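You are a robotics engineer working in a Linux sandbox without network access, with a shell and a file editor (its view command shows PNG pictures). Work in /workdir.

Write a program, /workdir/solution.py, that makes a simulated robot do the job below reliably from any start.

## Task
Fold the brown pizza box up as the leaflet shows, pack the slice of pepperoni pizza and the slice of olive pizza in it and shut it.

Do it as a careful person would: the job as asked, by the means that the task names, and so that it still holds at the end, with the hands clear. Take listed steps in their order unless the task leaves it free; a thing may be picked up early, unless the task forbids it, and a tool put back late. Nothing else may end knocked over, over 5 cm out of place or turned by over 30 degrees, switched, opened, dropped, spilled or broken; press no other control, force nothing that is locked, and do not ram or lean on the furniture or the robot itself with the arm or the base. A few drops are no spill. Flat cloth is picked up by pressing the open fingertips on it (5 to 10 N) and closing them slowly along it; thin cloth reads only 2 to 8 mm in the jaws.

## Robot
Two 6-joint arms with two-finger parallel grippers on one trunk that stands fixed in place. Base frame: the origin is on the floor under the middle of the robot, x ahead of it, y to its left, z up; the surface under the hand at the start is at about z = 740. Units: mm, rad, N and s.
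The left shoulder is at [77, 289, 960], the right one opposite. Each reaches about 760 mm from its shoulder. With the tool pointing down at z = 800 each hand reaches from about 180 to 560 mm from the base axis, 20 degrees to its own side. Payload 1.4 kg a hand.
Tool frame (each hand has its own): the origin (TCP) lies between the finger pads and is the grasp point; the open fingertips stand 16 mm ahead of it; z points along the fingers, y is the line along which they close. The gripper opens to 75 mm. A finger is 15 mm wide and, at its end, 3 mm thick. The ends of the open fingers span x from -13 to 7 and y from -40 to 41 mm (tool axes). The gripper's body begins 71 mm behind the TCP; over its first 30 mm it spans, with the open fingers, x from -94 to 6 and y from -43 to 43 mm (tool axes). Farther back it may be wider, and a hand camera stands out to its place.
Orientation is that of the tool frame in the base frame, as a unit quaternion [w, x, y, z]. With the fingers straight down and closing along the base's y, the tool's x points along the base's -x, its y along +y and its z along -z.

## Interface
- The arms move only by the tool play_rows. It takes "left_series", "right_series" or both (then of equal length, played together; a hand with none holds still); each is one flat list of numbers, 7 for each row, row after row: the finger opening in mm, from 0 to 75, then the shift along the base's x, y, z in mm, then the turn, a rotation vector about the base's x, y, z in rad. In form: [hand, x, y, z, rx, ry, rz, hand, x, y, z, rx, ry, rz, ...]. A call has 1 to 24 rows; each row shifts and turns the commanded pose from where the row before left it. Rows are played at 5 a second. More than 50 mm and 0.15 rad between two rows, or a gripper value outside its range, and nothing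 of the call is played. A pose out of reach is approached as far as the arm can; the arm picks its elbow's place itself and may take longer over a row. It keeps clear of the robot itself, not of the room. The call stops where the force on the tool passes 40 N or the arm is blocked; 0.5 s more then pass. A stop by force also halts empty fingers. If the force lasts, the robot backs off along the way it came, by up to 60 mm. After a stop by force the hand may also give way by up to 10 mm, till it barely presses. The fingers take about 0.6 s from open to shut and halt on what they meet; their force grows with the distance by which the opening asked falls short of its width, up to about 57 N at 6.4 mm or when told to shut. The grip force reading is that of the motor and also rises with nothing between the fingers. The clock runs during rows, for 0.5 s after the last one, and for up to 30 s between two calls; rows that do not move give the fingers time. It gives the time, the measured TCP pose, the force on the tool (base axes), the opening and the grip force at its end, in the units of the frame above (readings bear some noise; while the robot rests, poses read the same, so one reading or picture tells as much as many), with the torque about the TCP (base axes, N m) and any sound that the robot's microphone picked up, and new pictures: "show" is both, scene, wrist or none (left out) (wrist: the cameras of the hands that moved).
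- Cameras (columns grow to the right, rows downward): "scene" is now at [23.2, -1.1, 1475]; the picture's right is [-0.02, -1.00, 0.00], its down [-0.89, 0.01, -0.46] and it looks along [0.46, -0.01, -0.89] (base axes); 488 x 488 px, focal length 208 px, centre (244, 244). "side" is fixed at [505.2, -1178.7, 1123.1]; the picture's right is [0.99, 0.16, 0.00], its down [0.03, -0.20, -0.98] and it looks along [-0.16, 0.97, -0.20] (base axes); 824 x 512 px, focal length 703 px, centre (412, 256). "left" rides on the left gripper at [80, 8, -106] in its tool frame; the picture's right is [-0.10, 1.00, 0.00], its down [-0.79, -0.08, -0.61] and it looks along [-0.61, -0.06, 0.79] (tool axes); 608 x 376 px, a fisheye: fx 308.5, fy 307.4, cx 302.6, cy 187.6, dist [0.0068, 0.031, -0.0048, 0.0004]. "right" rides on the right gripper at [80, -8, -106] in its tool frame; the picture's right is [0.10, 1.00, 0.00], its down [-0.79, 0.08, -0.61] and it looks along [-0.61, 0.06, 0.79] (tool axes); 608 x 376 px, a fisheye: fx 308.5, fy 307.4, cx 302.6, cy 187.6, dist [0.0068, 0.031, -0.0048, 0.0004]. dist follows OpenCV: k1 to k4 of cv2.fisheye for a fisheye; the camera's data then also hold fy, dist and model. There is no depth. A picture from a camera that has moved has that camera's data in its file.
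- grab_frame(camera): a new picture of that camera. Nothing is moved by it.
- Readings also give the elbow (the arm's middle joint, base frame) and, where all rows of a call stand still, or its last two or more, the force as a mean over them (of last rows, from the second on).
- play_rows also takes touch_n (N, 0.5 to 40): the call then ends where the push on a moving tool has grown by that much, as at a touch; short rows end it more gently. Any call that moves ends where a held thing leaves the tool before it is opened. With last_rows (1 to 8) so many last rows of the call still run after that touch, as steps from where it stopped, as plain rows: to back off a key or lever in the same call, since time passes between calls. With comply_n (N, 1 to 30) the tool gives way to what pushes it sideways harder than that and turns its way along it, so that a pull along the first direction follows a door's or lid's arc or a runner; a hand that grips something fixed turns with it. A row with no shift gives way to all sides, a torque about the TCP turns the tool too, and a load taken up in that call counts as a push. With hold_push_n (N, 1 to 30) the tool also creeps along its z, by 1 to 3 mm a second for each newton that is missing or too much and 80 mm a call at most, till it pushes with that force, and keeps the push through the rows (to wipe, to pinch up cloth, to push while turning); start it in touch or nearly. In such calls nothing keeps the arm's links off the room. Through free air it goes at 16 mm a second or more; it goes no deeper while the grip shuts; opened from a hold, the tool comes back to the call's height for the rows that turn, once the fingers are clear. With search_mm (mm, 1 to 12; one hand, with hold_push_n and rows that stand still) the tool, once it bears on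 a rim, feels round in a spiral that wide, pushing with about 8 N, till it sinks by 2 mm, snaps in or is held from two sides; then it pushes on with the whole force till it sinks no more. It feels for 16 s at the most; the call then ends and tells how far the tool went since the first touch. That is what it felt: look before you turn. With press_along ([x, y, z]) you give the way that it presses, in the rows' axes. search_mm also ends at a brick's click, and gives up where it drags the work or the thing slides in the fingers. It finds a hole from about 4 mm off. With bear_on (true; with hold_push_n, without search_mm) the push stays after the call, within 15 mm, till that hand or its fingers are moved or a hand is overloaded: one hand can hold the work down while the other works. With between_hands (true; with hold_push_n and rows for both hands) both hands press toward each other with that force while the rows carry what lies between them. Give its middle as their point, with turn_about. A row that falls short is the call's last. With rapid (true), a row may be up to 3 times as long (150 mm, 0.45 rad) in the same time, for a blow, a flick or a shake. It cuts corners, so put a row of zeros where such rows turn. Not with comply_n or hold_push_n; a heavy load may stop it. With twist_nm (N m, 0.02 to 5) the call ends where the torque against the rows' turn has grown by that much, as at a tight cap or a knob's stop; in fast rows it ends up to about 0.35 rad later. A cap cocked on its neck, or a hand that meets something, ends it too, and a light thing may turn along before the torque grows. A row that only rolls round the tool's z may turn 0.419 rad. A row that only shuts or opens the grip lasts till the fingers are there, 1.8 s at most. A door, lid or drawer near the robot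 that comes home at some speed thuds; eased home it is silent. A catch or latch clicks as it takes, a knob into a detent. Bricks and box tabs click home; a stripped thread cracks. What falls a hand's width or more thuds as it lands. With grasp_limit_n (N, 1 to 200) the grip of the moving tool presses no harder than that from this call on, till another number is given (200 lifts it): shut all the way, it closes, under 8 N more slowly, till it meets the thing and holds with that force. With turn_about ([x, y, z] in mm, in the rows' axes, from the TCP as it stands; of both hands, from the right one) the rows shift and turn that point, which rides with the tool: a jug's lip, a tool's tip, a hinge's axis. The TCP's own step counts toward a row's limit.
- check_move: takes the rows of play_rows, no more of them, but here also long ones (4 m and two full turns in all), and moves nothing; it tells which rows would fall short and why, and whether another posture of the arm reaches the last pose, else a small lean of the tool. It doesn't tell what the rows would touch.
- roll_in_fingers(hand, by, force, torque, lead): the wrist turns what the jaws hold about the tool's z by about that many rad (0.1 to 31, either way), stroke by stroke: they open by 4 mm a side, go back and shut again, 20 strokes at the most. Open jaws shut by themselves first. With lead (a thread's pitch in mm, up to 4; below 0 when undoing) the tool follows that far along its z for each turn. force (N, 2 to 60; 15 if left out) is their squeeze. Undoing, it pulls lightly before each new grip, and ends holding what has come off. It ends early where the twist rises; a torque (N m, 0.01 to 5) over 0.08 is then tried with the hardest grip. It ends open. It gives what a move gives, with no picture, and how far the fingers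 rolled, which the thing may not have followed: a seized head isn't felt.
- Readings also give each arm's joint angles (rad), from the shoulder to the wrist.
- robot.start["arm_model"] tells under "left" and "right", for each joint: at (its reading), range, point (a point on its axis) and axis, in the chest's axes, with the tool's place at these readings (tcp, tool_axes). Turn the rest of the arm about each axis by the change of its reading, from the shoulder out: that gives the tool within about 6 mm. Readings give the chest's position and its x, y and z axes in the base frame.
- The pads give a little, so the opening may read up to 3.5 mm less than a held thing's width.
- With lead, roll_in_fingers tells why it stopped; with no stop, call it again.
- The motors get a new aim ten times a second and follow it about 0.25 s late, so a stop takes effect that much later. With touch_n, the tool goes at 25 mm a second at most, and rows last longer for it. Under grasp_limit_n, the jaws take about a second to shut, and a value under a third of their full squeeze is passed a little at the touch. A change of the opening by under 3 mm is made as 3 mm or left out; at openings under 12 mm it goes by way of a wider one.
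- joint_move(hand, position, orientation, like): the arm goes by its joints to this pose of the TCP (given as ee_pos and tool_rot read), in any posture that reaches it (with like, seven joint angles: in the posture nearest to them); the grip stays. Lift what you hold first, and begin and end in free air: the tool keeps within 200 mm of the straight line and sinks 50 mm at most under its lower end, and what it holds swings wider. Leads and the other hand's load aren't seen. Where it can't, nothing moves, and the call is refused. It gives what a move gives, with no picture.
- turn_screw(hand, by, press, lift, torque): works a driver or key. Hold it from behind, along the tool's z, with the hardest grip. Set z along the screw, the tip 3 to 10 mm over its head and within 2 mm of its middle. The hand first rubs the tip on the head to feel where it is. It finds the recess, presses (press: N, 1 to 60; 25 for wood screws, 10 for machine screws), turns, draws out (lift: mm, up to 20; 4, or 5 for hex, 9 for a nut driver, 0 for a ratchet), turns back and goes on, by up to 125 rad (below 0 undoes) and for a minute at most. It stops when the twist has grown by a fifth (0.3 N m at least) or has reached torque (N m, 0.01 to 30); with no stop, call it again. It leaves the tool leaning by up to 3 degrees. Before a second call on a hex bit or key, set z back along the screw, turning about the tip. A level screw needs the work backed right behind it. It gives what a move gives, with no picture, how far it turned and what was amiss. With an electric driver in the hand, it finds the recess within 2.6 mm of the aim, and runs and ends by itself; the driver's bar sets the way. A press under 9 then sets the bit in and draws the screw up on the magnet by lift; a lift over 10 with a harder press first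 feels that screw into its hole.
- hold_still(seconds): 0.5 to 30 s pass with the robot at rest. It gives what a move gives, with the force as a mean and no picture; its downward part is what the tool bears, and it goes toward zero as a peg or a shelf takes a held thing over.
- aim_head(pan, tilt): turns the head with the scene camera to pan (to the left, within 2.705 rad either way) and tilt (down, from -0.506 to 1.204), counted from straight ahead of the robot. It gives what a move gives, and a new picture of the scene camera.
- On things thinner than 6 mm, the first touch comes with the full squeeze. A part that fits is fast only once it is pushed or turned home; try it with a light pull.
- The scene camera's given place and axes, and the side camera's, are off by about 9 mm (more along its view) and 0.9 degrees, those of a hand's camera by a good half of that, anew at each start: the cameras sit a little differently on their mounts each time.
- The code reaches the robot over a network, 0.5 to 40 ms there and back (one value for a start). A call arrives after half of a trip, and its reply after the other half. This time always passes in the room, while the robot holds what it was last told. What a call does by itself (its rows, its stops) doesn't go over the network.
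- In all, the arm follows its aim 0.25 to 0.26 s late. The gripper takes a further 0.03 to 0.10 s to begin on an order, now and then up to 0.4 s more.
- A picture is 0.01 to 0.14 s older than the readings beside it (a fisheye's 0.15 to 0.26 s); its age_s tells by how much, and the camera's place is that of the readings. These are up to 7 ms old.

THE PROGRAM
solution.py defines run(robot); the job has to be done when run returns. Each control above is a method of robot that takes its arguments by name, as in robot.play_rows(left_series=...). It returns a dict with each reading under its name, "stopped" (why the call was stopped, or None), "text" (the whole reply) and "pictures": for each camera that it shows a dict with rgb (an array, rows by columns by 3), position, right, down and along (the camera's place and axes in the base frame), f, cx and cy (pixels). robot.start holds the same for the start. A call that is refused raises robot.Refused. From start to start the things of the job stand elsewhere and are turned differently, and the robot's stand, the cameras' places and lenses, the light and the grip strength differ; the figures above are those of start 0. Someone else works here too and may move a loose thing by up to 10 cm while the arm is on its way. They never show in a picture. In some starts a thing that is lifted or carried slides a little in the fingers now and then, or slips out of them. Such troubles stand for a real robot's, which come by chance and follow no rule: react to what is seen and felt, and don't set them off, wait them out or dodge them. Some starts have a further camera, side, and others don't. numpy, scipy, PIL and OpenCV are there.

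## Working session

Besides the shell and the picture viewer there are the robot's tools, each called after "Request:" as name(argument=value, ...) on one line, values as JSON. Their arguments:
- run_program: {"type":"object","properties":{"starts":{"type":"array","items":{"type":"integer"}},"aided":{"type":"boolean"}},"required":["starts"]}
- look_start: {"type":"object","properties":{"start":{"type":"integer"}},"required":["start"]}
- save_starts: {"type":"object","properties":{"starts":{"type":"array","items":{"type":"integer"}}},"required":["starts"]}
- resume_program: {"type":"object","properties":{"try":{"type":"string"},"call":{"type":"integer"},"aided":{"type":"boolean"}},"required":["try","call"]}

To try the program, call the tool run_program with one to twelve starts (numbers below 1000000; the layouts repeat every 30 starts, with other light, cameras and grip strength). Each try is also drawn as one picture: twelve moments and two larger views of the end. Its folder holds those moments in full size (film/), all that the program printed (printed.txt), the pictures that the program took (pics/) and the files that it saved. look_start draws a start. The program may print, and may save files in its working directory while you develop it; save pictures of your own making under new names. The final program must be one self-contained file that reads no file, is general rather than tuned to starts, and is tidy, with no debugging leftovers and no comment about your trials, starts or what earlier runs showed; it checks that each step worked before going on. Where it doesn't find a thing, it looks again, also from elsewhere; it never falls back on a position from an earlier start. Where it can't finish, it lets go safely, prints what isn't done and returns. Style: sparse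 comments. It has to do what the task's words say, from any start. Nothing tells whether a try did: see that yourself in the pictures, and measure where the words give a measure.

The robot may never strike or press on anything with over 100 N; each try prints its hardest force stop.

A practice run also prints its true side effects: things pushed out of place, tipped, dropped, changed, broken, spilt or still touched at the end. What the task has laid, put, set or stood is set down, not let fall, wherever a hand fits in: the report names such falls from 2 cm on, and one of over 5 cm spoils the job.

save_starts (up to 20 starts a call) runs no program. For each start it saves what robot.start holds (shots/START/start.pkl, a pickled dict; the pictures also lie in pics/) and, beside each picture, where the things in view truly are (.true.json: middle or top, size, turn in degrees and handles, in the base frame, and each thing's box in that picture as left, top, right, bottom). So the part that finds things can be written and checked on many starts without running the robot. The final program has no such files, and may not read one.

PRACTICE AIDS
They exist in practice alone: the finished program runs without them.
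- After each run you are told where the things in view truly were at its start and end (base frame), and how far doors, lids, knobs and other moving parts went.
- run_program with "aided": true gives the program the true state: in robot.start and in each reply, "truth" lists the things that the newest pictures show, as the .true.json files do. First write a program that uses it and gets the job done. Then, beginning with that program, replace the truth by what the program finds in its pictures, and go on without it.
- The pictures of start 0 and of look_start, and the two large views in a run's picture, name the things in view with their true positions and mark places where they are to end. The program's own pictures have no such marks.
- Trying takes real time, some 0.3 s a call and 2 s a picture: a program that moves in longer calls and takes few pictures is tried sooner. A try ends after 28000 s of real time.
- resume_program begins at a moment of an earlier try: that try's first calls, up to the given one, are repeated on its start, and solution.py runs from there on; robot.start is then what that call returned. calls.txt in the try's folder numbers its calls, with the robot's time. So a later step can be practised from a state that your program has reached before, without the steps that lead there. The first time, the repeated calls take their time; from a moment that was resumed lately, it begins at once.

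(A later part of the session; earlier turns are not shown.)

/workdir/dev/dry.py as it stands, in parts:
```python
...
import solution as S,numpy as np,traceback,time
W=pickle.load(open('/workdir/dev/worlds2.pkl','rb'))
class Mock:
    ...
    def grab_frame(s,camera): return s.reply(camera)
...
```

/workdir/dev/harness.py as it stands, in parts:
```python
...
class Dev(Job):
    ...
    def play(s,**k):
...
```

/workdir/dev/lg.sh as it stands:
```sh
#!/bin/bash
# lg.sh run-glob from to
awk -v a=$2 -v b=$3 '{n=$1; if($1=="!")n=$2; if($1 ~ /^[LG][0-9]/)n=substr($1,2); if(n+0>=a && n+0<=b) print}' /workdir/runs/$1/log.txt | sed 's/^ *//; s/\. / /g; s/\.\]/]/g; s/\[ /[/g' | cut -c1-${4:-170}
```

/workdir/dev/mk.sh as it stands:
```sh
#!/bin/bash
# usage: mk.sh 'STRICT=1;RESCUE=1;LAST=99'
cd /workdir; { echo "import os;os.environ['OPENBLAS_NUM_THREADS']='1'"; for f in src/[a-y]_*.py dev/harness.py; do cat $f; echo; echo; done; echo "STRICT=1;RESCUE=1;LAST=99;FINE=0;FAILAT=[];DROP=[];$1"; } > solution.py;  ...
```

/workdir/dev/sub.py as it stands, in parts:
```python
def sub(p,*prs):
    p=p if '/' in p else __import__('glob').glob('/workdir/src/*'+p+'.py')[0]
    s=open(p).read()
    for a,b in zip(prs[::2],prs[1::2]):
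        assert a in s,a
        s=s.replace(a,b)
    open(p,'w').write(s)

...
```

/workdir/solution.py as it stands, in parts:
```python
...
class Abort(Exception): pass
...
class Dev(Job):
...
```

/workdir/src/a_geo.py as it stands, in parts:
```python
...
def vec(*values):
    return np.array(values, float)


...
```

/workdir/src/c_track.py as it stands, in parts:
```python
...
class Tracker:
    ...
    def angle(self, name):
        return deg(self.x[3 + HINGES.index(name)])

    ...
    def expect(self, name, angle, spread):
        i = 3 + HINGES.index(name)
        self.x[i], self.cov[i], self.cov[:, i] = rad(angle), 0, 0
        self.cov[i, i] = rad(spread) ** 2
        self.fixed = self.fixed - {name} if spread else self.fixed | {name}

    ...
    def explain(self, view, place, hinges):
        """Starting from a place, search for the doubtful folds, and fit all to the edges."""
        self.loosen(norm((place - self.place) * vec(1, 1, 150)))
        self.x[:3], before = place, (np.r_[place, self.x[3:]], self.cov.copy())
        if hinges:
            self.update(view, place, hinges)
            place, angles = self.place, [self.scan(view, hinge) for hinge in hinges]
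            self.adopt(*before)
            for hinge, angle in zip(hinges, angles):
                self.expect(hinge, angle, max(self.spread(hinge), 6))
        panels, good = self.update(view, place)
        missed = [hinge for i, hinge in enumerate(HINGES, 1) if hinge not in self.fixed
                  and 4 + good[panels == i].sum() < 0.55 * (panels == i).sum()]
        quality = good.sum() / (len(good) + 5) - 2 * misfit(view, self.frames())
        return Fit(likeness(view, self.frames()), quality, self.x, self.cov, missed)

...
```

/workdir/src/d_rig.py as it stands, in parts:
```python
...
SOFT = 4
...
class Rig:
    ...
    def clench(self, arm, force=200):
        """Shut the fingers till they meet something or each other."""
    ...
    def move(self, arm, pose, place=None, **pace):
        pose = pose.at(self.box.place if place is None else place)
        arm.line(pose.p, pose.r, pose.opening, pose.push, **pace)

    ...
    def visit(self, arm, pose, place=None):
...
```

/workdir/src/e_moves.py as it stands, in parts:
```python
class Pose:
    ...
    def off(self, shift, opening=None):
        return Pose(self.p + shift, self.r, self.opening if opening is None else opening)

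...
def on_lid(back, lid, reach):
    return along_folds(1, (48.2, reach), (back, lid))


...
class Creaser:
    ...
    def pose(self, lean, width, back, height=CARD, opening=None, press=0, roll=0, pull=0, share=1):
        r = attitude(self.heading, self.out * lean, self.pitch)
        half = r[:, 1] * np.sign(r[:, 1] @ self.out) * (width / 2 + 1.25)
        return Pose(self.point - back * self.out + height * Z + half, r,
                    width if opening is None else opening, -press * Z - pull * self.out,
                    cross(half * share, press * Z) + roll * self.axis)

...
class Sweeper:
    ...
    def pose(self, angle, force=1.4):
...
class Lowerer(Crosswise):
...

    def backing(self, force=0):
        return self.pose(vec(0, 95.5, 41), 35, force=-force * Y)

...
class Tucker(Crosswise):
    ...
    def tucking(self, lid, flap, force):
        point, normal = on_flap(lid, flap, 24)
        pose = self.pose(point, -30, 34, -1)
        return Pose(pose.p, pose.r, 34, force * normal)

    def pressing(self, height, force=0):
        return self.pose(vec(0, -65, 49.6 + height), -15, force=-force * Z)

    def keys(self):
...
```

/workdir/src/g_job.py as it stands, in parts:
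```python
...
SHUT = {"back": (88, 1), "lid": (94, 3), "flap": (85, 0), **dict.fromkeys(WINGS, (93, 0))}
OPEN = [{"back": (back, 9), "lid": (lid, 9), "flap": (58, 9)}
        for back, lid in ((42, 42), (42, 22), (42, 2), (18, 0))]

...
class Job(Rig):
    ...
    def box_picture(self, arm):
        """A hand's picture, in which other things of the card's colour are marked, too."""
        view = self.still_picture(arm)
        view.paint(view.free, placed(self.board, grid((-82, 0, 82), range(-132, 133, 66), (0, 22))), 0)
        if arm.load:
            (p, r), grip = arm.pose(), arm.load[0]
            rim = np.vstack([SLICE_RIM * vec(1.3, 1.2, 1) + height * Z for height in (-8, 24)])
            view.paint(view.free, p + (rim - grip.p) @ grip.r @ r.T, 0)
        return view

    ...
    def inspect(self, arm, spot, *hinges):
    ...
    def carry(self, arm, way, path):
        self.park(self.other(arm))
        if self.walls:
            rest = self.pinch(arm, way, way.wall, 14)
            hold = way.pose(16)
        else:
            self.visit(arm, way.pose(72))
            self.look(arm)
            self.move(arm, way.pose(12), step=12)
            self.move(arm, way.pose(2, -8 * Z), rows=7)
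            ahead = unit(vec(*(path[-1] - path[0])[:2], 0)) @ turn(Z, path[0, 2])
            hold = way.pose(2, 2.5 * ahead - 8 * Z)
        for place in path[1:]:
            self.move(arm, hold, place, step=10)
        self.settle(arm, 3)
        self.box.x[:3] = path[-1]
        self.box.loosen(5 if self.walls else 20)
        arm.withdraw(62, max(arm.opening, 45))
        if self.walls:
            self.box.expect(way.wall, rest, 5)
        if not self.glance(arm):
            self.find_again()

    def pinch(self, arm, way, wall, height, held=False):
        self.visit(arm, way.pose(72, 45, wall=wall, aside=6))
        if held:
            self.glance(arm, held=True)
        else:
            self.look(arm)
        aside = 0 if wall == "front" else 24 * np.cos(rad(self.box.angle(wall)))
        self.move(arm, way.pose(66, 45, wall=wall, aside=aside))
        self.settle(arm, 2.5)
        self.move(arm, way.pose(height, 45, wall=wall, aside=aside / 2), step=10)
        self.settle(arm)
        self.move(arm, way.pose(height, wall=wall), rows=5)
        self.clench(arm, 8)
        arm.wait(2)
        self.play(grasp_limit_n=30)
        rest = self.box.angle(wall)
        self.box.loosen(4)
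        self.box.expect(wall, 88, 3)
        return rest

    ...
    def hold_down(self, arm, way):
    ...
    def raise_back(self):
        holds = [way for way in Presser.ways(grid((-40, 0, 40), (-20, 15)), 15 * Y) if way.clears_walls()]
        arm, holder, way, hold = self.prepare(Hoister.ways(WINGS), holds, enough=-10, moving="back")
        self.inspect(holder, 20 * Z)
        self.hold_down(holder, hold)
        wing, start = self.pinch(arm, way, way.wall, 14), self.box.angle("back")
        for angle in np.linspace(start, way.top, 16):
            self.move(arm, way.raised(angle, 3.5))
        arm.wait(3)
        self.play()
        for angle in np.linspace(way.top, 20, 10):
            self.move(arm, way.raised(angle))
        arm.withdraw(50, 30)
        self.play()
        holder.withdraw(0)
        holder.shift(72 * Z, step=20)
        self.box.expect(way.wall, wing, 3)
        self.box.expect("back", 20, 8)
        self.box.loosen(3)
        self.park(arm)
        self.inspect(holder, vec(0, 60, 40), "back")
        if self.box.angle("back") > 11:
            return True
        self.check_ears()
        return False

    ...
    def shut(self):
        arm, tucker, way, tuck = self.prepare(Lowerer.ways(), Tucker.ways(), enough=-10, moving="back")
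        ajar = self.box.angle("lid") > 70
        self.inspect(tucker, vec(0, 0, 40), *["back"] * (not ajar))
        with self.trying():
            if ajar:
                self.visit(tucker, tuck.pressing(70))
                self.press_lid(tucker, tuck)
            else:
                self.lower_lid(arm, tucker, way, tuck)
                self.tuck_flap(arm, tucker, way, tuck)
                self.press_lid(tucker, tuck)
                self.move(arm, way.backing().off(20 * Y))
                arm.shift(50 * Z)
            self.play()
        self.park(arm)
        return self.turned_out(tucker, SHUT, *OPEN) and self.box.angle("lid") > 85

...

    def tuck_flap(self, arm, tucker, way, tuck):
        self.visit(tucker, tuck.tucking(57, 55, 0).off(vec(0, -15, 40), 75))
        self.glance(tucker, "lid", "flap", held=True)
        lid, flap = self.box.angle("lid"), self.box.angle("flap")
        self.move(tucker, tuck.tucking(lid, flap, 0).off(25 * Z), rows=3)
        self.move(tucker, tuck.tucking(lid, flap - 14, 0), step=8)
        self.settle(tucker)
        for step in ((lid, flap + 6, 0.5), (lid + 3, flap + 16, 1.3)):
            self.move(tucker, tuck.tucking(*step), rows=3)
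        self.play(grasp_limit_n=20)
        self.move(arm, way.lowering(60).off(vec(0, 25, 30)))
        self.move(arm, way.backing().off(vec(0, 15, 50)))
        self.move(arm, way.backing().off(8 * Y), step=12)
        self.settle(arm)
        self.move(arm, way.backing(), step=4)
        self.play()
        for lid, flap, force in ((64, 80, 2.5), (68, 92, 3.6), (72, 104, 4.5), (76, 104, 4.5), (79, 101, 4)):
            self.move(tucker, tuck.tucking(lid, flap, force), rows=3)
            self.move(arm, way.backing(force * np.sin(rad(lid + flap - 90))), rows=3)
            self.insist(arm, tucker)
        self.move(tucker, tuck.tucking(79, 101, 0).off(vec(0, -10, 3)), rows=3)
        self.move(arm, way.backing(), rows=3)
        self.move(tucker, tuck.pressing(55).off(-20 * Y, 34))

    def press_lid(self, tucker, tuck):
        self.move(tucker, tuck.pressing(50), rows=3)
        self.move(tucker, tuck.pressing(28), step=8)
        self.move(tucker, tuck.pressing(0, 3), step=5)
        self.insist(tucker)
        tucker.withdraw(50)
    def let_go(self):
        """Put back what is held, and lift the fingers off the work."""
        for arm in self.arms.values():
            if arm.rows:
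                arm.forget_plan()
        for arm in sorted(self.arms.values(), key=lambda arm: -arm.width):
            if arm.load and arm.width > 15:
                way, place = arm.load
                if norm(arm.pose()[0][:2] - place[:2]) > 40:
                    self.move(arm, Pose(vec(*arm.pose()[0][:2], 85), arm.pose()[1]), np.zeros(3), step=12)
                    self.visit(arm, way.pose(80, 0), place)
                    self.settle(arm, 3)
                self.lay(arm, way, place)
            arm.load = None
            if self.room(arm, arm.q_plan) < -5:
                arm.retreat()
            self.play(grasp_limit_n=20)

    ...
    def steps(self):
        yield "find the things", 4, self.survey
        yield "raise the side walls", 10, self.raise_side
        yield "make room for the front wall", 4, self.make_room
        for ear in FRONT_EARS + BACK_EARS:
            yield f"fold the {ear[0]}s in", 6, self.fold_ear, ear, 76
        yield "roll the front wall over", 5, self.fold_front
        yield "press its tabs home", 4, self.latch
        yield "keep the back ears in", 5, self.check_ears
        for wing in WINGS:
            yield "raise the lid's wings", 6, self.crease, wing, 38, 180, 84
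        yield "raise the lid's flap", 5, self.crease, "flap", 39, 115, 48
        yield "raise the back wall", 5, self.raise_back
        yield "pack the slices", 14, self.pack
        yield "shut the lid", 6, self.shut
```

```bash
cd /workdir && dev/lg.sh 081_start107 40 135 150 | grep -v "stroke:2053\|travel" ; grep -n "plan\|carry " runs/081_start107/log.txt | grep -v carry: | head -8;  grep "plan" runs/081_start102/log.txt | head -5
```

```text
43 survey:1946 r[31 -58 79] lag[-0.2 2.3 3.6] w75.0 g0.1 F[-2 -3 -0] |  309 186 741 -5.0 0
48 run:2783 l[-102 291 234] lag[1 1.4 -0.1] w75.0 g0.0 F[-1 -1 -1] |  309 186 741 -5.0 0
51 crease:2029 l[144 -30 72] lag[1.7 0.5 1.5] w75.0 g0.1 F[-2 1 -0] |  309 186 741 -5.0 0
L52 l ok0.78 e[-0.3  0.3  0 ] 
57 stroke:2061 l[104 -31 -0] lag[-2.5 1.3 0.1] w55.2 g4.7 F[3 -1 16] | s+=2 309 186 741 -5.0 0
58 stroke:2075 l[92 -27 11] lag[7.7 -3.1 6.3] w50.0 g0.0 F[4 -0 17] | s+=3 307 186 741 -5.0 0
59 crease:2029 l[144 -29 75] lag[0.8 -1.2 -1.6] w74.8 g0.1 F[-2 1 -0] |  307 186 742 -5.0 0
L60 l ok0.69 e[-0  -0.9  0.1] s+=3-3 
65 stroke:2061 l[104 -31 -0] lag[-1.7 1.5 0.2] w56.8 g7.2 F[2 -2 16] |  307 186 741 -5.0 0
! 66 stopped in row 13 (left hand): the force on the tool passed its limit at 40 N (the readings are from after the
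66 stroke:2075 l[103 -30 9] lag[-3.1 -0.3 7.6] w51.0 g0.0 F[-0 0 3] |  305 186 741 -6.0 0
! 68 FAILED stopped in row 13 (left hand): the force on the to raise_side:2608 crease:2039 stroke:2075 play:2684 play:1135
69 let_go:2562 l[103 -29 86] lag[-7.1 -1.6 -2.8] w75.0 g0.0 F[1 1 -0] |  304 186 742 -6.0 0
71 inspect:1887 l[-0 20 132] lag[-0.3 -2 -1.7] w75.0 g0.0 F[1 -1 0] |  304 186 742 -6.0 0
L72 l ok0.70 e[-2.2  0.5  0.1] 
76 carry:1986 l[-35 35 72] lag[-0.4 -0.2 0 ] w75.0 g0.1 F[1 -0 -0] |  304 186 742 -6.0 0
L77 l ok0.74 e[-1.5  1   0.1] 
78 carry:1993 l[7 69 3] lag[-1.5 2.7 -0.6] w74.9 g0.0 F[-4 -2 8] |  341 205 741 -5.0 0
79 carry:1993 l[6 70 2] lag[-1.4 1.5 -0.8] w75.0 g0.0 F[-0 -4 7] |  342 206 741 -5.0 0
80 carry:1999 l[-38 34 64] lag[1.8 0.6 -0.5] w75.0 g0.0 F[-0 0 -1] |  342 206 742 -5.0 0
L81 l ok0.85 e[-0.6  2.1  0.1] 
83 crease:2029 l[143 -1 73] lag[2.6 0.6 0.2] w75.0 g0.0 F[-2 0 0] |  342 206 742 -5.0 0
L84 l ok0.91 e[-0.1  1.6  0.1] s+=4-2 
87 stroke:2061 l[104 3 -1] lag[-2.3 -2.9 0.7] w55.6 g0.5 F[3 -1 16] |  342 206 741 -5.0 0
88 stroke:2075 l[91 7 9] lag[8.5 -7.1 7.6] w49.3 g0.1 F[5 0 19] | s+=38 340 207 741 -5.0 0
89 crease:2029 l[144 1 72] lag[1.3 -1.3 1.4] w75.0 g0.0 F[-2 -0 0] | s+=13 340 207 741 -5.0 0
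L90 l ok0.90 e[0.3 1.6 0.2] s+=13-4 
93 stroke:2061 l[103 4 -1] lag[-1.3 -3.6 0.8] w54.2 g9.4 F[2 0 17] |  340 207 741 -5.0 0
94 stroke:2075 l[95 8 10] lag[4.8 -7.8 6.8] w50.4 g0.1 F[4 -0 16] | s+=15 339 208 741 -5.0 0
95 crease:2029 l[143 2 73] lag[2.5 -1.5 0.6] w75.0 g0.1 F[-2 -0 0] |  337 208 741 -5.0 0
L96 l ok0.82 e[-0   1.2  0.1] s+=15-8 
99 stroke:2061 l[103 2 -1] lag[-0.9 -2 0.9] w54.6 g7.5 F[3 0 16] |  338 208 741 -5.0 0
100 stroke:2075 l[93 6 10] lag[6.6 -6.2 7.1] w50.5 g0.0 F[5 -1 17] |  335 209 741 -5.0 0
101 crease:2029 l[144 2 74] lag[1.5 -1.9 -0.3] w75.0 g0.1 F[-2 -0 0] |  335 209 741 -5.0 0
L102 l ok0.85 e[-0.1  1  -0 ] s+=15-8 
104 stroke:2061 l[104 3 -1] lag[-2.4 -3.4 0.7] w54.2 g7.8 F[2 -0 17] |  336 209 741 -5.0 0
105 stroke:2075 l[95 8 10] lag[4.9 -7.6 7.1] w51.0 g0.0 F[5 -0 16] |  334 209 741 -5.0 0
106 crease:2029 l[144 3 73] lag[1 -2.8 0.9] w74.9 g0.1 F[-2 -0 0] |  333 209 742 -5.0 0
L107 l ok0.83 e[0  1.8 0.2] s+=15-7 
! 107 FAILED the crease doesn't take raise_side:2608 crease:2035
109 inspect:1887 l[0 -17 128] lag[-1.8 -0.2 1.2] w74.9 g0.0 F[1 0 0] |  333 209 742 -5.0 0
L110 l ok0.88 e[-1.1  0.9  0.2] 
114 crease:2029 l[146 3 74] lag[-0.6 -2.8 0 ] w74.9 g0.1 F[-2 0 0] |  333 209 742 -5.0 0
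L115 l ok0.76 e[-1.2  1.4  0.2] s+=15-2 
117 stroke:2061 l[97 -2 -0] lag[3.3 2.1 1.4] w67.0 g8.5 F[1 -0 16] |  333 209 741 -5.0 0
118 stroke:2075 l[86 2 11] lag[6 -1.5 6.4] w53.4 g0.1 F[5 -0 17] | s+=46 328 210 741 -5.0 0
119 crease:2029 l[144 2 74] lag[1.2 -2.2 -0.6] w75.0 g0.0 F[-2 0 0] | s+=18 328 210 742 -5.0 0
L120 l ok0.73 e[-0.4  1  -0 ] s+=18-1 
124 stroke:2061 l[95 -1 -0] lag[4.9 1.2 1.4] w67.9 g8.1 F[3 -2 17] | s+=20 328 210 741 -5.0 0
! 125 stopped in row 18 (left hand): the force on the tool passed its limit at 40 N (the readings are from after the
125 stroke:2075 l[93 0 13] lag[-3.6 -0.1 5.1] w54.4 g0.2 F[1 0 -0] |  321 212 742 -6.0 0
! 127 FAILED stopped in row 18 (left hand): the force on the to raise_side:2608 crease:2039 stroke:2075 play:2684 play:1135
128 let_go:2562 l[89 -0 87] lag[-4.9 -0.6 -1 ] w75.0 g0.0 F[1 0 -2] |  320 212 742 -6.0 0
130 inspect:1887 l[-2 18 129] lag[1.8 -0.4 1.4] w75.0 g0.0 F[0 -0 -1] |  320 212 742 -6.0 0
L131 l ok0.83 e[-1.2 -0.6 -0 ] 
134 crease:2029 l[144 -30 73] lag[1.1 -0.5 0.6] w75.0 g0.0 F[-2 1 0] |  320 212 742 -6.0 0
L135 l ok0.66 e[-1  -0.7 -0 ] s+=20-2 
40:  plan [311.9 196.4  -4. ] l:Creaserpit0.0,hea-90.0,cos2.0 0s
64:  carry l drag [304.7 197.4  -4.5] [349.1 231.6  -4.5]
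73:  plan [344.1 219.2  -3.7] l:Creaserpit0.0,hea90.0,cos0.0 1s
104:  plan [335.  220.8  -3.5] l:Creaserpit0.0,hea-90.0,cos0.0 0s
125:  plan [321.9 221.9  -5. ] l:Creaserpit0.0,hea-90.0,cos2.0 0s
140:  carry l drag [301.3 225.9  -7.5] [341.1 217.9  -7.5]
149:  plan [330.2 215.1  -5.1] l:Creaserpit0.0,hea-90.0,cos2.0 1s
174:  carry l drag [308.8 219.5  -8. ] [341.5 232.3  -8. ]
  plan [326.2 243.9 -31.7] l:Creaserpit0.0,hea90.0,cos0.0 1s
  plan [317.  283.3 -31.6] l:Creaserpit0.0,hea90.0,cos0.0 1s
  plan [300.4 298.  -33.2] l:Creaserpit0.0,hea90.0,cos2.0 0s
  plan [302.3 353.4 -31.4] l:Creaserpit0.0,hea90.0,cos2.0 1s
  plan [363.2 388.1 -26.6] l:Creaserpit0.0,hea90.0,cos2.0 1s
```

```bash
cd /workdir && for r in runs/081_* runs/069_*; do echo -n "$(basename $r) "; awk '/^STEP 13/{p=1} /^STEP 14/{printf " | "} /^STEP 15/{printf " | "} p&&/^  L/{printf "%s", $3; for(i=4;i<=NF;i++) if($i ~ /^back=/) printf ",%s", $i; printf " "}' $r/log.txt | sed 's/ok0//g' | cut -c1-220; echo; done; for r in runs/081_*; do echo -n "$(basename $r) "; awk '/^STEP/{if(s!="")printf "%s:%d ", s, n; s=$2;n=0} /^  plan/{n++} END{print s":"n}' $r/log.txt; done
```

```text
081_start100 .60 .76 .61,back=16-1  | .58 .58 .52 .48 .51 .44 .63 .47  | .50 .30 .50,back=16-1 .78 0,back=87/87 

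081_start101 .65 .48 .56 .77 .54,back=21-2  | .31 .68 .58 .59 .51 .58 .71 .68 .67 .50  | .52 .52 .71,back=22-2 .84 1,back=61/87 .53 None,back=61/62 1,back=45/62 .60 1,back=58/62 .65 1,back=48/62 .59 1,back=49/62 .65 1,back=49/62 

081_start102 .54 .76 .57,back=20+3  | .66 .67 .61 .54 .60 .64 .64 .61 .58 .59  | .55 .62 .51,back=21-3 .85 0,back=89/88 

081_start103 .76 .62 .82,back=19-2  | .71 .48 .64 .62 .39 .34 .51 .64 .70 .42  | .70,back=19+2 .86 0,back=89/87 

081_start104 .69 .61 .77,back=19+1  | .68 .55 .47 .57 .63 .52 .45 .43 .62 .67 .48  | .40 .58 .75,back=20-0 .63 0,back=88/87 

081_start106 .73 .61 .72 .79 .71,back=16+4  | .72 .61 .52 .55 .62 .74 .55  | .66,back=16+0 .84 0,back=89/88 

081_start107 .51 .56 .51 .56 .63,back=22+0  | .56 .58 .63 .61 .50 .56 .52 .60 .65 .45  | .44 .57 .71,back=22-4 .85 0,back=89/88 

081_start108 .67 .62 .72,back=21+1  | .59 .58 .66 .72 .51 .49 .62 .60 .70 .62 .54  | .64,back=21-1 .82 0,back=87/87 

081_start109 .43 .64 .74 .77 .77,back=17-2  | .66 .65 .70 .64 .35 .67 .51 .63 .74 .56  | .48 .68 .70,back=16-2 .81 0,back=87/89 

081_start91 .55 .73 .75,back=21+0  | .53 .50 .77 .72 .62 .49 .51 .54 .48 .57  | .44,back=21-1 .80 0,back=87/88 

081_start97 .55 .59 .66,back=20-1  | NO0.28 .82 .60 .65 .63 .66 .50 .64 .70 .50  | .58,back=20-2 .80 0,back=88/88 

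081_start99 .70 .62 .78,back=20+1  | .79 .81 .59 .33,back=21+39 .67,back=21+39 .58,back=21+39 .59 .52 .61 .67 .54  | .70,back=21-2 .65 0,back=88/89 

069_start60 .61 .64 .77,back=20-3  | .51 .38 .49 .49 .48 .47 .58 .56 NO0.28 .66 .49 .60 .60 .60  | .35 .50 .70,back=20-2 .81 0,back=88/86 

069_start65 .66 .74 .80,back=18-2  | .49 .51 .51 .47 .68 .60 .57 .46 .68 .68  | .61,back=18-2 .85 0,back=89/87 

069_start66 .64 .58 .79 .48 .73,back=22-1  | .52 .48 .51 .51 .46 .58 .60 .63 .53 .53 .62 .54 .64 .55 .54 

069_start75 
069_start76 .82 .65 .84,back=19+0  | .48 .47 .40 .54 .40 .40 .42 .45 .40 .43 .43 .44 .43 .41 .42 

069_start78 .66 .67 .75,back=19+2  | .58 .46 .64 .60 .54 .55 .56 .57 .58 .59 .57 .58 .56 .60 .59 .57 .56 

081_start100 0:0 1:2 2:1 3:1 4:1 5:1 6:1 7:1 8:1 9:0 10:1 11:1 12:1 13:1 14:2 15:1
081_start101 0:0 1:2 2:1 3:1 4:1 5:1 6:1 7:1 8:1 9:0 10:2 11:1 12:1 13:1 14:2 15:6
081_start102 0:0 1:5 2:1 3:1 4:1 5:1 6:1 7:1 8:1 9:0 10:2 11:1 12:1 13:1 14:2 15:1
081_start103 0:0 1:2 2:1 3:1 4:1 5:1 6:1 7:1 8:1 9:0 10:1 11:1 12:1 13:1 14:2 15:1
081_start104 0:0 1:3 2:1 3:1 4:1 5:1 6:1 7:1 8:1 9:0 10:2 11:1 12:1 13:1 14:3 15:1
081_start106 0:0 1:2 2:1 3:1 4:1 5:1 6:1 7:1 8:1 9:0 10:1 11:1 12:1 13:1 14:2 15:1
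081_start107 0:0 1:7 2:1 3:1 4:1 5:1 6:1 7:1 8:1 9:0 10:1 11:1 12:1 13:1 14:2 15:1
081_start108 0:0 1:2 2:1 3:1 4:1 5:1 6:1 7:1 8:1 9:0 10:1 11:1 12:1 13:1 14:2 15:1
081_start109 0:0 1:3 2:1 3:2 4:1 5:1 6:1 7:1 8:1 9:0 10:1 11:1 12:1 13:1 14:2 15:1
081_start91 0:0 1:2 2:1 3:1 4:1 5:1 6:1 7:1 8:1 9:0 10:1 11:1 12:1 13:1 14:2 15:1
081_start97 0:0 1:2 2:1 3:1 4:1 5:1 6:1 7:1 8:1 9:0 10:1 11:1 12:1 13:1 14:2 15:1
081_start99 0:0 1:3 2:1 3:1 4:1 5:1 6:1 7:1 8:1 9:0 10:1 11:1 12:1 13:1 14:3 15:1
```

```bash
cd /workdir && cat dev/sub.py && cat > /tmp/e1.py <<'EOF'
import sys; sys.path.insert(0,'/workdir/dev')
from sub import *
sub('track','''if hinge not in self.fixed
                  and 4 +''','''if hinge not in (*self.fixed, "back")
                  and 4 +''')
sub('job','''            rest = self.pinch(arm, way, way.wall, 14)
            hold = way.pose(16)
''','''            height = 29 if self.slices else 14
            rest = self.pinch(arm, way, way.wall, height)
            hold = way.pose(height + 2)
''',
'''        self.inspect(holder, 20 * Z)
        self.hold_down(holder, hold)
        wing, start = self.pinch(arm, way, way.wall, 14), self.box.angle("back")
''','''        self.inspect(holder, 20 * Z, *{"back"} - self.box.fixed)
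        self.hold_down(holder, hold)
        wing, start = self.pinch(arm, way, way.wall, 14), self.box.angle("back")
        self.box.expect("back", start + 8, 8)
''',
'''OPEN = [{"back": (back, 9), "lid": (lid, 9), "flap": (58, 9)}
        for back, lid in ((42, 42), (42, 22), (42, 2), (18, 0))]''',
'''OPEN = [{"back": (back, 8), "lid": (lid, 8), "flap": (flap, 9)} for back, lid, flap in (
    (52, 55, 28), (52, 55, 58), (42, 40, 58), (42, 22, 58), (42, 2, 58), (18, 16, 45), (18, 0, 58))]''',
'''                self.visit(tucker, tuck.pressing(70))
                self.press_lid(tucker, tuck)
''','''                self.visit(tucker, tuck.pressing(70))
                self.press_lid(tucker, tuck)
''',
'''        self.play(grasp_limit_n=30)
        start = max(2, self.box.angle("back") - 11)
''','''        self.play(grasp_limit_n=30)
        if self.box.angle("lid") > 30:
            self.spread_lid(arm, way)
        start = max(2, self.box.angle("back") - 11)
''',
'''    def tuck_flap(self, arm''','''    def spread_lid(self, arm, way):
        """Lay a lid that has sprung open flat again, or its wings would catch on the back ears."""
        folds = vec(self.box.angle("back") + 5, self.box.angle("lid") + 8)
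        self.visit(arm, way.spreading(*folds))
        for share in (*np.linspace(1, 0, 22), 0, 0, *np.linspace(0, 0.6, 8)):
            self.move(arm, way.spreading(*folds * share))
        self.play()
        self.box.expect("back", 16, 6)
        self.box.expect("lid", 16, 6)

    def tuck_flap(self, arm''',
'''        self.move(tucker, tuck.tucking(79, 101, 0).off(vec(0, -10, 3)), rows=3)
        self.move(arm, way.backing(), rows=3)
        self.move(tucker, tuck.pressing(55).off(-20 * Y, 34))

    def press_lid(self, tucker, tuck):
        self.move(tucker, tuck.pressing(50), rows=3)
        self.move(tucker, tuck.pressing(28), step=8)
        self.move(tucker, tuck.pressing(0, 3), step=5)
''','''        self.move(arm, way.backing(), rows=3)

    def press_lid(self, tucker, tuck):
        self.move(tucker, tuck.pressing(21), rows=10)
        self.move(tucker, tuck.pressing(0, 3), step=4)
''',
'''            if arm.load and arm.width > 15:
                way, place = arm.load
''','''            if arm.load:
                self.clench(arm, SOFT)
            if arm.load and arm.width > 15:
                way, place = arm.load
''',
'"raise the side walls", 10','"raise the side walls", 14')
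sub('moves','''    def backing(self, force=0):''','''    def spreading(self, back, lid):
        """Inside the lid; while that is steep, the side of the fingers meets the flap's edge."""
        point, normal = on_lid(back, lid, 163)
        return self.pose(point + normal * np.interp(back + lid, [35, 100], [6, 50]),
                         np.interp(back + lid, [0, 100], [0, -18]), force=-1.2 * normal)

    def backing(self, force=0):''',
'''        return self.pose(vec(0, -65, 49.6 + height), -15, force=-force * Z)
''','''        """The back finger stays on the lid, and the front one passes outside the wall."""
        return self.pose(vec(0, -50, 49.6 + height), -12, 60, 1, -force * Z)
''')
EOF
python3 /tmp/e1.py && dev/mk.sh 'STRICT=0;RESCUE=0' && grep -n "STEP 15" runs/081_start{101,107,97}/log.txt
```

```text
def sub(p,*prs):
    p=p if '/' in p else __import__('glob').glob('/workdir/src/*'+p+'.py')[0]
    s=open(p).read()
    for a,b in zip(prs[::2],prs[1::2]):
        assert a in s,a
        s=s.replace(a,b)
    open(p,'w').write(s)

def between(p,a,b,new):
    p=__import__('glob').glob('/workdir/src/*'+p+'.py')[0];s=open(p).read();i=s.index(a);j=s.index(b,i);open(p,'w').write(s[:i]+new+s[j:])
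runs/081_start101/log.txt:732:STEP 15 call 709 1540s cpu77 shut the lid
runs/081_start107/log.txt:858:STEP 15 call 831 1833s cpu93 shut the lid
runs/081_start97/log.txt:685:STEP 15 call 661 1503s cpu78 shut the lid
```

Request:
resume_program(try="081_start101", call=709, aided=true)

```text
start 101: the program ran to its end; ended at 1705 s after 89 calls; force stops 0; side effects: none; picture: runs/082_start101/film.png
truly, at the start (base frame, mm): brown pizza box middle [357.0, 203.0, 741.0], turned -28.0 degrees; slice of pepperoni pizza middle [405.0, -140.0, 761.0], turned 128.0 degrees; brown pizza box inside top [358.0, 204.0, 743.0], turned -28.0 degrees; slice of olive pizza middle [486.0, -210.0, 761.0], turned -50.0 degrees; brown pizza box front wall middle [302.0, 101.0, 741.0], turned to -0.0 degrees (shut 90.0, open 0.0); brown pizza box left side middle [260.0, 256.0, 741.0], turned to 0.0 degrees (shut 90.0, open 0.0); brown pizza box right side middle [454.0, 150.0, 741.0], turned to 0.0 degrees (shut 90.0, open 0.0); brown pizza box wall top middle [289.0, 77.0, 741.0], turned to -0.0 degrees (shut 90.0, open 0.0); brown pizza box back wall middle [412.0, 305.0, 741.0], turned to -0.0 degrees (shut 90.0, open 0.0); brown pizza box left front ear middle [204.0, 152.0, 741.0], turned to -0.0 degrees (shut 90.0, open 0.0); brown pizza box right front ear middle [398.0, 47.0, 741.0], turned to -0.0 degrees (shut 90.0, open 0.0); brown pizza box inner wall middle [276.0, 53.0, 741.0], turned to 0.0 degrees (shut 90.0, open 0.0); brown pizza box left back ear middle [315.0, 357.0, 741.0], turned to 0.0 degrees (shut 90.0, open 0.0); brown pizza box right back ear middle [509.0, 252.0, 741.0], turned to 0.0 degrees (shut 90.0, open 0.0);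 brown pizza box lid middle [465.0, 402.0, 741.0], turned to 0.0 degrees (shut 90.0, open 0.0); brown pizza box left lid wing middle [378.0, 453.0, 741.0], turned to 0.0 degrees (shut 90.0, open 0.0)
truly, at the end (base frame, mm): brown pizza box middle [327.0, 125.0, 741.0], turned 2.0 degrees; slice of pepperoni pizza middle [319.0, 92.0, 752.0], turned 61.0 degrees; brown pizza box inside top [327.0, 127.0, 743.0], turned 2.0 degrees; slice of olive pizza middle [369.0, 135.0, 752.0], turned 31.0 degrees; brown pizza box lid flap middle [317.0, 445.0, 779.0], turned to 57.3 degrees (shut 90.0, open 0.0); brown pizza box left lid wing middle [239.0, 350.0, 770.0], turned to 92.2 degrees (shut 90.0, open 0.0); brown pizza box lid middle [320.0, 351.0, 751.0], turned to 6.5 degrees (shut 90.0, open 0.0); brown pizza box right lid wing middle [402.0, 354.0, 770.0], turned to 89.9 degrees (shut 90.0, open 0.0); brown pizza box left back ear middle [264.0, 212.0, 766.0], turned to 88.4 degrees (shut 90.0, open 0.0); brown pizza box back wall middle [323.0, 241.0, 742.0], turned to 0.0 degrees (shut 90.0, open 0.0); brown pizza box right back ear middle [384.0, 216.0, 766.0], turned to 88.4 degrees (shut 90.0, open 0.0); brown pizza box left side middle [240.0, 123.0, 766.0], turned to 89.3 degrees (shut 90.0, open 0.0)
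truly, parts that move: brown pizza box front wall turns from 90 (shut) to 0 (open) degrees: -0 at the start, -0 to 91.3 on the way, 89.4 at the end; brown pizza box left side turns from 90 (shut) to 0 (open) degrees: 0 at the start, 0 to 135.1 on the way, 89.3 at the end; brown pizza box right side turns from 90 (shut) to 0 (open) degrees: 0 at the start, 0 to 136.9 on the way, 89.3 at the end; brown pizza box wall top turns from 90 (shut) to 0 (open) degrees: -0 at the start, -0.3 to 97.1 on the way, 89.9 at the end; brown pizza box back wall turns from 90 (shut) to 0 (open) degrees: -0 at the start, -0.8 to 90.5 on the way, 0 at the end; brown pizza box left front ear turns from 90 (shut) to 0 (open) degrees: -0 at the start, -1.6 to 172 on the way, 89.6 at the end; brown pizza box right front ear turns from 90 (shut) to 0 (open) degrees: -0 at the start, -4.6 to 153.7 on the way, 89.6 at the end; brown pizza box inner wall turns from 90 (shut) to 0 (open) degrees: 0 at the start, 0 to 110.5 on the way, 89.2 at the end
```

```bash
cd /workdir && dev/lg.sh 082_start101 709 800 200 | grep -v "lower_lid:25[0-9][0-9] r.*w[89].* g0\|travel" | cut -c1-200; tail -2 runs/082_start101/log.txt
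```

```text
712 pinch:2015 l[94 -38 71] lag[-2.2 2.7 0.9] w44.9 g0.0 F[-1 1 0] |  311 110 741 -20.0 0
L713 l ok0.53 e[2.7 -2.4 -0.4] 
714 pinch:2018 l[86 -35 62] lag[1 -0.2 3.2] w44.9 g0.2 F[2 -2 -1] |  311 110 741 -20.0 0
715 pinch:2018 l[89 -36 67] lag[-1.3 1 -1.9] w44.9 g0.1 F[1 -0 -1] |  311 110 741 -20.0 0
716 pinch:2018 l[89 -36 67] lag[-1.5 0.6 -2 ] w44.9 g0.0 F[2 -1 -0] |  311 110 741 -20.0 0
717 pinch:2018 l[89 -36 67] lag[-1.5 0.6 -2 ] w44.9 g0.1 F[1 -2 -0] |  311 110 741 -20.0 0
718 pinch:2020 l[86 -35 29] lag[0.7 -0.3 0.4] w44.9 g0.1 F[1 -0 0] |  311 110 741 -20.0 0
719 clench:1190 l[87 -35 28] lag[-0.3 0.2 1.1] w10.9 g0.1 F[1 -0 -0] |  311 110 741 -20.0 0
720 clench:1190 l[87 -35 28] lag[-0.2 0.2 1.1] w2.8 g11.5 F[1 -0 -0] |  310 110 742 -20.0 0
721 pinch:2024 l[87 -35 28] lag[-0.2 0.2 1.1] w2.3 g29.7 F[1 -1 0] |  310 110 742 -20.0 0
722 carry:2001 l[103 11 31] lag[-0.9 -0.2 0.3] w2.3 g30.2 F[-1 1 -1] |  324 120 743 0.0 1
723 carry:2007 l[89 -35 98] lag[-2.3 0.1 -5.5] w45.0 g0.0 F[0 -0 -1] |  323 120 741 1.0 0
L724 l ok0.56 e[2.1 -1.8 -0.6] 
727 inspect:1894 r[2 -52 145] lag[0.6 -1.4 -5.1] w75.0 g0.0 F[-2 -2 -0] |  323 120 741 1.0 0
L728 r ok0.67 e[2.9 -0.8 -0.6] back=22-2 
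734 lower_lid:2509 r[3 -92 44] lag[-3.4 1.6 2.4] w9.3 g5.3 F[-2 -9 21] | fe+=91 324 121 741 1.0 0
736 lower_lid:2518 l[0 154 185] lag[-0.1 -150.6 -82.8] w0.0 g41.5 F[1 1 1] | back=68 lid=6 324 122 741 1.0 0
737 lower_lid:2518 l[-3 2 102] lag[3 1.5 -0.2] w0.0 g40.5 F[1 0 1] | back=90 lid=61 324 122 741 1.0 0
740 tuck_flap:2538 r[1 -79 183] lag[2.2 0.4 1.4] w75.0 g0.0 F[-2 -1 -0] |  324 122 741 1.0 0
L741 r ok0.84 e[5  -0.9 -0.6] lid=61-2 flap=67-1 
742 tuck_flap:2542 r[-1 -66 135] lag[1 -0.3 1.6] w34.2 g0.0 F[-1 1 -0] |  324 122 741 1.0 0
743 tuck_flap:2542 r[1 -67 134] lag[-1.3 0.8 1.9] w34.2 g0.0 F[2 2 -1] |  324 122 741 1.0 0
744 tuck_flap:2542 r[1 -67 134] lag[-0.8 1.1 1.9] w34.2 g0.0 F[1 2 -0] |  324 122 741 1.0 0
745 tuck_flap:2542 r[0 -68 136] lag[-0.1 1.6 -0 ] w34.2 g0.0 F[-0 -0 -2] |  324 122 741 1.0 0
746 tuck_flap:2545 r[-2 -60 120] lag[0.2 -1.2 -2.5] w34.3 g0.1 F[0 -0 2] | back=88 lid=68 flap=69 323 124 741 1.0 0
747 tuck_flap:2549 l[-4 102 42] lag[4.3 1.5 -0.7] w0.0 g41.3 F[-0 0 1] |  323 124 741 1.0 0
748 tuck_flap:2549 l[-4 102 39] lag[3.5 -0.1 2.1] w0.0 g41.1 F[-1 -0 -0] |  323 124 741 1.0 0
749 tuck_flap:2549 l[1 101 41] lag[-0.9 0.4 -0.2] w0.0 g41.4 F[-1 0 1] |  323 124 741 1.0 0
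750 tuck_flap:2551 l[3 98 43] lag[-3.7 -2.1 -2.1] w0.0 g41.0 F[1 1 -1] | flap=74 324 123 741 0.0 0
751 tuck_flap:2555 l[3 95 43] lag[-3.3 0.4 -2 ] w0.0 g40.8 F[1 2 -1] r[-1 -63 114] lag[1.4 -1.2 -0.3] w34.3 g0.7 F[1 -1 2] | back=90 flap=75 324 123 741 0.0 0
752 tuck_flap:2555 l[3 95 43] lag[-2.9 0.4 -2.2] w0.0 g40.7 F[1 2 -2] r[-2 -63 113] lag[2 -1.2 0.8] w34.3 g0.8 F[-0 -0 1] |  324 123 741 0.0 0
753 tuck_flap:2555 l[2 95 43] lag[-2.4 0.4 -2.3] w0.0 g40.9 F[1 2 -0] r[-1 -64 113] lag[1.4 -0.4 1.3] w34.3 g0.3 F[-1 -1 2] |  324 123 741 0.0 0
754 tuck_flap:2555 l[3 95 43] lag[-3.1 0.7 -2.4] w0.0 g40.7 F[1 3 -2] r[-1 -63 102] lag[2.2 -1.7 -2.5] w34.4 g1.2 F[-0 -2 1] | lid=70 flap=92 324 123 741 0.0 0
755 tuck_flap:2555 l[3 94 43] lag[-2.9 1.3 -2.5] w0.0 g41.3 F[0 2 -2] r[-0 -63 99] lag[1.6 -1.9 0.2] w34.4 g0.8 F[1 -3 1] | flap=95 324 123 741 0.0 0
756 tuck_flap:2555 l[2 94 43] lag[-1.7 1.4 -2.1] w0.0 g40.7 F[1 3 1] r[-1 -64 96] lag[2 -1.2 3 ] w34.4 g0.7 F[1 -4 2] |  324 123 741 0.0 0
757 tuck_flap:2555 l[3 94 43] lag[-2.6 1.4 -1.9] w0.0 g41.2 F[1 4 -2] r[-1 -60 92] lag[0.7 -1.6 -5.7] w34.5 g1.3 F[-0 -4 2] | lid=73 flap=111 324 123 741 0.0 0
758 tuck_flap:2555 l[3 94 44] lag[-2.9 1.4 -2.6] w0.0 g40.3 F[1 4 -1] r[-1 -61 85] lag[0.5 -0.5 1.2] w34.5 g1.1 F[0 -4 2] | lid=75 324 123 742 0.0 0
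759 tuck_flap:2555 l[3 94 43] lag[-2.6 1.4 -2.1] w0.0 g41.3 F[2 4 -0] r[-0 -61 85] lag[0.2 -0.8 1.1] w34.5 g1.2 F[0 -3 3] |  324 123 741 0.0 0
760 tuck_flap:2555 l[3 94 43] lag[-2.8 1.4 -2.2] w0.0 g40.7 F[1 5 -2] r[-3 -59 81] lag[3.1 -3.9 -6 ] w34.5 g1.0 F[-1 -4 2] | lid=77 324 123 741 0.0 0
761 tuck_flap:2555 l[2 94 43] lag[-2 1.4 -1.8] w0.0 g40.6 F[2 4 -1] r[-3 -61 73] lag[3.3 -1.7 1.1] w34.4 g1.4 F[-1 -3 2] | lid=79 flap=107 324 123 742 0.0 0
762 tuck_flap:2555 l[1 94 43] lag[-1.3 1.4 -2 ] w0.0 g40.7 F[2 4 -2] r[-2 -62 73] lag[2.4 -1.3 1.5] w34.5 g1.1 F[-0 -2 1] |  324 123 741 0.0 0
763 tuck_flap:2555 l[3 94 44] lag[-3.1 1.4 -2.6] w0.0 g41.4 F[0 4 -1] r[-4 -62 70] lag[4 -3.5 -4.5] w34.5 g1.2 F[-1 -4 1] |  324 123 741 0.0 0
764 tuck_flap:2555 l[3 94 43] lag[-2.6 1.4 -2.1] w0.0 g41.1 F[1 4 -1] r[-3 -62 65] lag[2.9 -2.8 0.8] w34.4 g1.4 F[-1 -3 1] | lid=82 324 122 742 0.0 0
765 tuck_flap:2555 l[1 94 43] lag[-1.3 1.4 -2 ] w0.0 g40.7 F[0 3 -0] r[-2 -63 65] lag[2.1 -2.2 0.8] w34.4 g0.9 F[-1 -2 2] | flap=105 324 122 741 0.0 0
766 press_lid:2561 l[3 94 43] lag[-2.8 1.3 -2.4] w0.0 g40.9 F[2 0 0] r[3 -77 53] lag[-3.1 -2.4 -9.3] w60.0 g0.5 F[-0 -1 8] | lid=86 flap=44 326 120 741 1.0 0
767 press_lid:2561 r[2 -77 52] lag[-2.4 -1.9 -8.7] w60.1 g0.8 F[1 -2 12] |  326 120 741 1.0 0
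768 press_lid:2561 r[3 -78 53] lag[-2.7 -1.7 -9.2] w60.2 g1.2 F[1 -2 12] |  326 120 741 1.0 0
769 shut:2499 l[5 113 99] lag[-5.3 0.5 -7.4] w0.0 g41.0 F[-0 0 -0] r[1 -86 95] lag[-1.2 -3.4 -2.4] w60.0 g0.1 F[-0 1 -0] | back=86 lid=76 flap=52 326 120 741 1.0 0
772 turned_out:1905 r[-41 -90 188] lag[1.8 0.2 -0.4] w75.0 g0.1 F[-0 0 0] |  326 120 741 1.0 0
L773 recognise 3 [3  -1.2 -0.2] back=58/86 lid=44/50 flap=49/52 w+=89/90 w-=91/92
776 inspect:1894 r[-15 -36 145] lag[-0.4 -0.5 -0.5] w75.0 g0.1 F[-2 -2 -0] |  326 120 741 1.0 0
L777 r ok0.71 e[3.8 -1.3 -0.3] lid=50-6 flap=53-4 
780 lower_lid:2509 r[4 -92 43] lag[-3.9 0.9 3.3] w10.3 g5.6 F[-3 -8 19] | be+=88 327 125 741 2.0 0
782 spread_lid:2532 l[-6 300 3] lag[5.7 -140.1 189 ] w0.0 g41.0 F[-0 -0 2] | back=-0 lid=-0 flap=55 327 125 741 2.0 0
783 spread_lid:2532 l[2 161 193] lag[-1.7 -1.1 -0.2] w0.0 g40.7 F[-1 1 -1] | lid=7 327 125 741 2.0 0
785 lower_lid:2518 l[2 190 176] lag[-2 -185.8 -73.8] w0.0 g40.9 F[1 1 1] | flap=57 327 125 741 2.0 0
786 lower_lid:2518 l[-0 3 99] lag[0.4 0.8 3.1] w0.0 g41.6 F[1 1 1] |  327 125 741 2.0 0
789 tuck_flap:2538 r[0 -79 185] lag[2.4 -0.4 -1.4] w75.0 g0.2 F[-2 -1 -0] |  327 125 741 2.0 0
L790 r ok0.54 e[6.4 -2.3 -0.6] back=0+91 lid=6+3 BAD
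! 790 FAILED a pose is out of the right arm's reach shut:2495 tuck_flap:2540 move:1196 line:386
791 let_go:2582 l[3 14 177] lag[-5.8 3 -5.8] w0.0 g40.7 F[-0 0 -0] |  327 125 741 2.0 0
795 turned_out:1905 r[-20 -75 139] lag[3.1 -0 0.5] w75.0 g0.1 F[-2 -2 -1] |  327 125 741 2.0 0
L796 recognise 0 [5.1 -3.1 -0.3] back=87/-0 lid=91/7 flap=85/57 w+=93/90 w-=93/92
END done 797 1704.8
FINAL s+=90 fe+=91 be+=88 s-=89 fe-=90 be-=88 front=90 top=90 inner=89 w+=90 w-=92 flap=57 back=0 lid=6
```

```bash
cd /workdir && sed -n '/^class View/,/^def /p' src/a_geo.py | head -70; cat > /tmp/x.py <<'EOF'
def _pl(s,tucker,tuck):
    s.move(tucker, tuck.pressing(21), rows=10)
    s.play()
    s.robot.grab_frame(camera=tucker.side)
    s.move(tucker, tuck.pressing(0, 3), step=4)
    s.play()
    raise Abort('x')
Dev.press_lid=_pl
EOF
dev/mk.sh 'STRICT=0;RESCUE=0;FINE="_pl"'; cat /tmp/x.py >> solution.py; grep "plan" runs/082_start101/log.txt
```

```text
class View:
    """One picture with its lens and its camera's pose."""

    def __init__(self, picture, name):
        self.name, self.rgb = name, np.asarray(picture["rgb"])
        self.p = vec(*picture["position"])
        axes = np.array([picture["right"], picture["down"], picture["along"]], float)
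        self.r = Rotation.from_matrix(axes.T).as_matrix()
        self.given = self.p, self.r
        self.focal = vec(picture["f"], picture.get("fy", picture["f"]))
        self.centre = vec(picture["cx"], picture["cy"]) - 0.5
        self.fisheye = picture.get("model") == "fisheye"
        self.dist = np.r_[np.ravel(picture.get("dist", [])), np.zeros(5)]
        self.smooth = cv2.GaussianBlur(self.rgb.astype("f4"), (0, 0), 0.7)
        self.warmth, self.light = self.smooth[..., 0] - self.smooth[..., 2], self.smooth.mean(2)
        self.free = np.ones(self.rgb.shape[:2], "u1")

    @cached_property
    def tint(self):
        """Above 0 for card and wood, below 0 for other things, 0 where it is too dark to tell."""
        red, blue = self.smooth[..., 0], self.smooth[..., 2]
        warm = self.warmth / (red + blue + 10)
        plain = min(np.percentile(warm[red >= min(60, red.max())], 12), 0.12)
        tint = (warm - plain - np.interp(red, [235, 255], [0.15, 0.08])) / 0.06
        return np.where((red > 60) | (tint > 0.9), tint, 0) * self.free

    @cached_property
    def green(self):
        return np.log(self.smooth[..., 1] + 10)

    @cached_property
    def redness(self):
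        """About 1 for baked dough, 0 for card and paler things."""
        red = np.log(self.smooth[..., 0] + 10) - self.green
        return np.clip(5 * (red - np.percentile(red[self.brown == self.brown.max()], 30)), 0, 1)

    @cached_property
    def brown(self):
        return np.clip(self.tint, -1, 1)

    @cached_property
    def solid(self):
        """Like brown, but 0 along the borders of the card."""
        return np.minimum(self.brown, np.maximum(cv2.erode(self.brown, np.ones((7, 7), "u1")), 0))

    def bend(self, angle):
        return angle * np.polyval([*self.dist[3::-1], 1], angle * angle)

    def pixel(self, points):
        c = (points - self.p) @ self.r
        if self.fisheye:
            radius = np.hypot(c[..., 0], c[..., 1]) + 1e-9
            flat = c[..., :2] * (self.bend(np.arctan2(radius, c[..., 2])) / radius)[..., None]
        else:
            flat = c[..., :2] / np.maximum(c[..., 2:], 1e-3)
        return flat * self.focal + self.centre

    def ray(self, pixels):
        flat = (np.asarray(pixels, float) - self.centre) / self.focal
        radius = norm(flat, axis=-1, keepdims=True) + 1e-9
        angles = np.linspace(0, 1.6, 400)
        angle = np.interp(radius, self.bend(angles), angles) if self.fisheye else np.arctan(radius)
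        return np.concatenate([flat / radius * np.sin(angle), np.cos(angle)], -1) @ self.r.T

    def ground(self, pixels, height):
        ray = self.ray(pixels)
        return self.p + ray * (height - self.p[2]) / np.minimum(ray[..., 2:], -1e-3)

    def inside(self, pixels, border=3):
        rows, cols = self.rgb.shape[:2]
  plan [331.5 124.6   2.7] l:Lowereroff0.0,fli0.0,pit0.0,cos0.0 r:Tuckeroff0.0,fli0.0,pit0.0,cos1.0 2s
  plan [335.5 125.5   3.4] l:Lowereroff0.0,fli0.0,pit0.0,cos0.0 r:Tuckeroff0.0,fli0.0,pit0.0,cos1.0 0s
```

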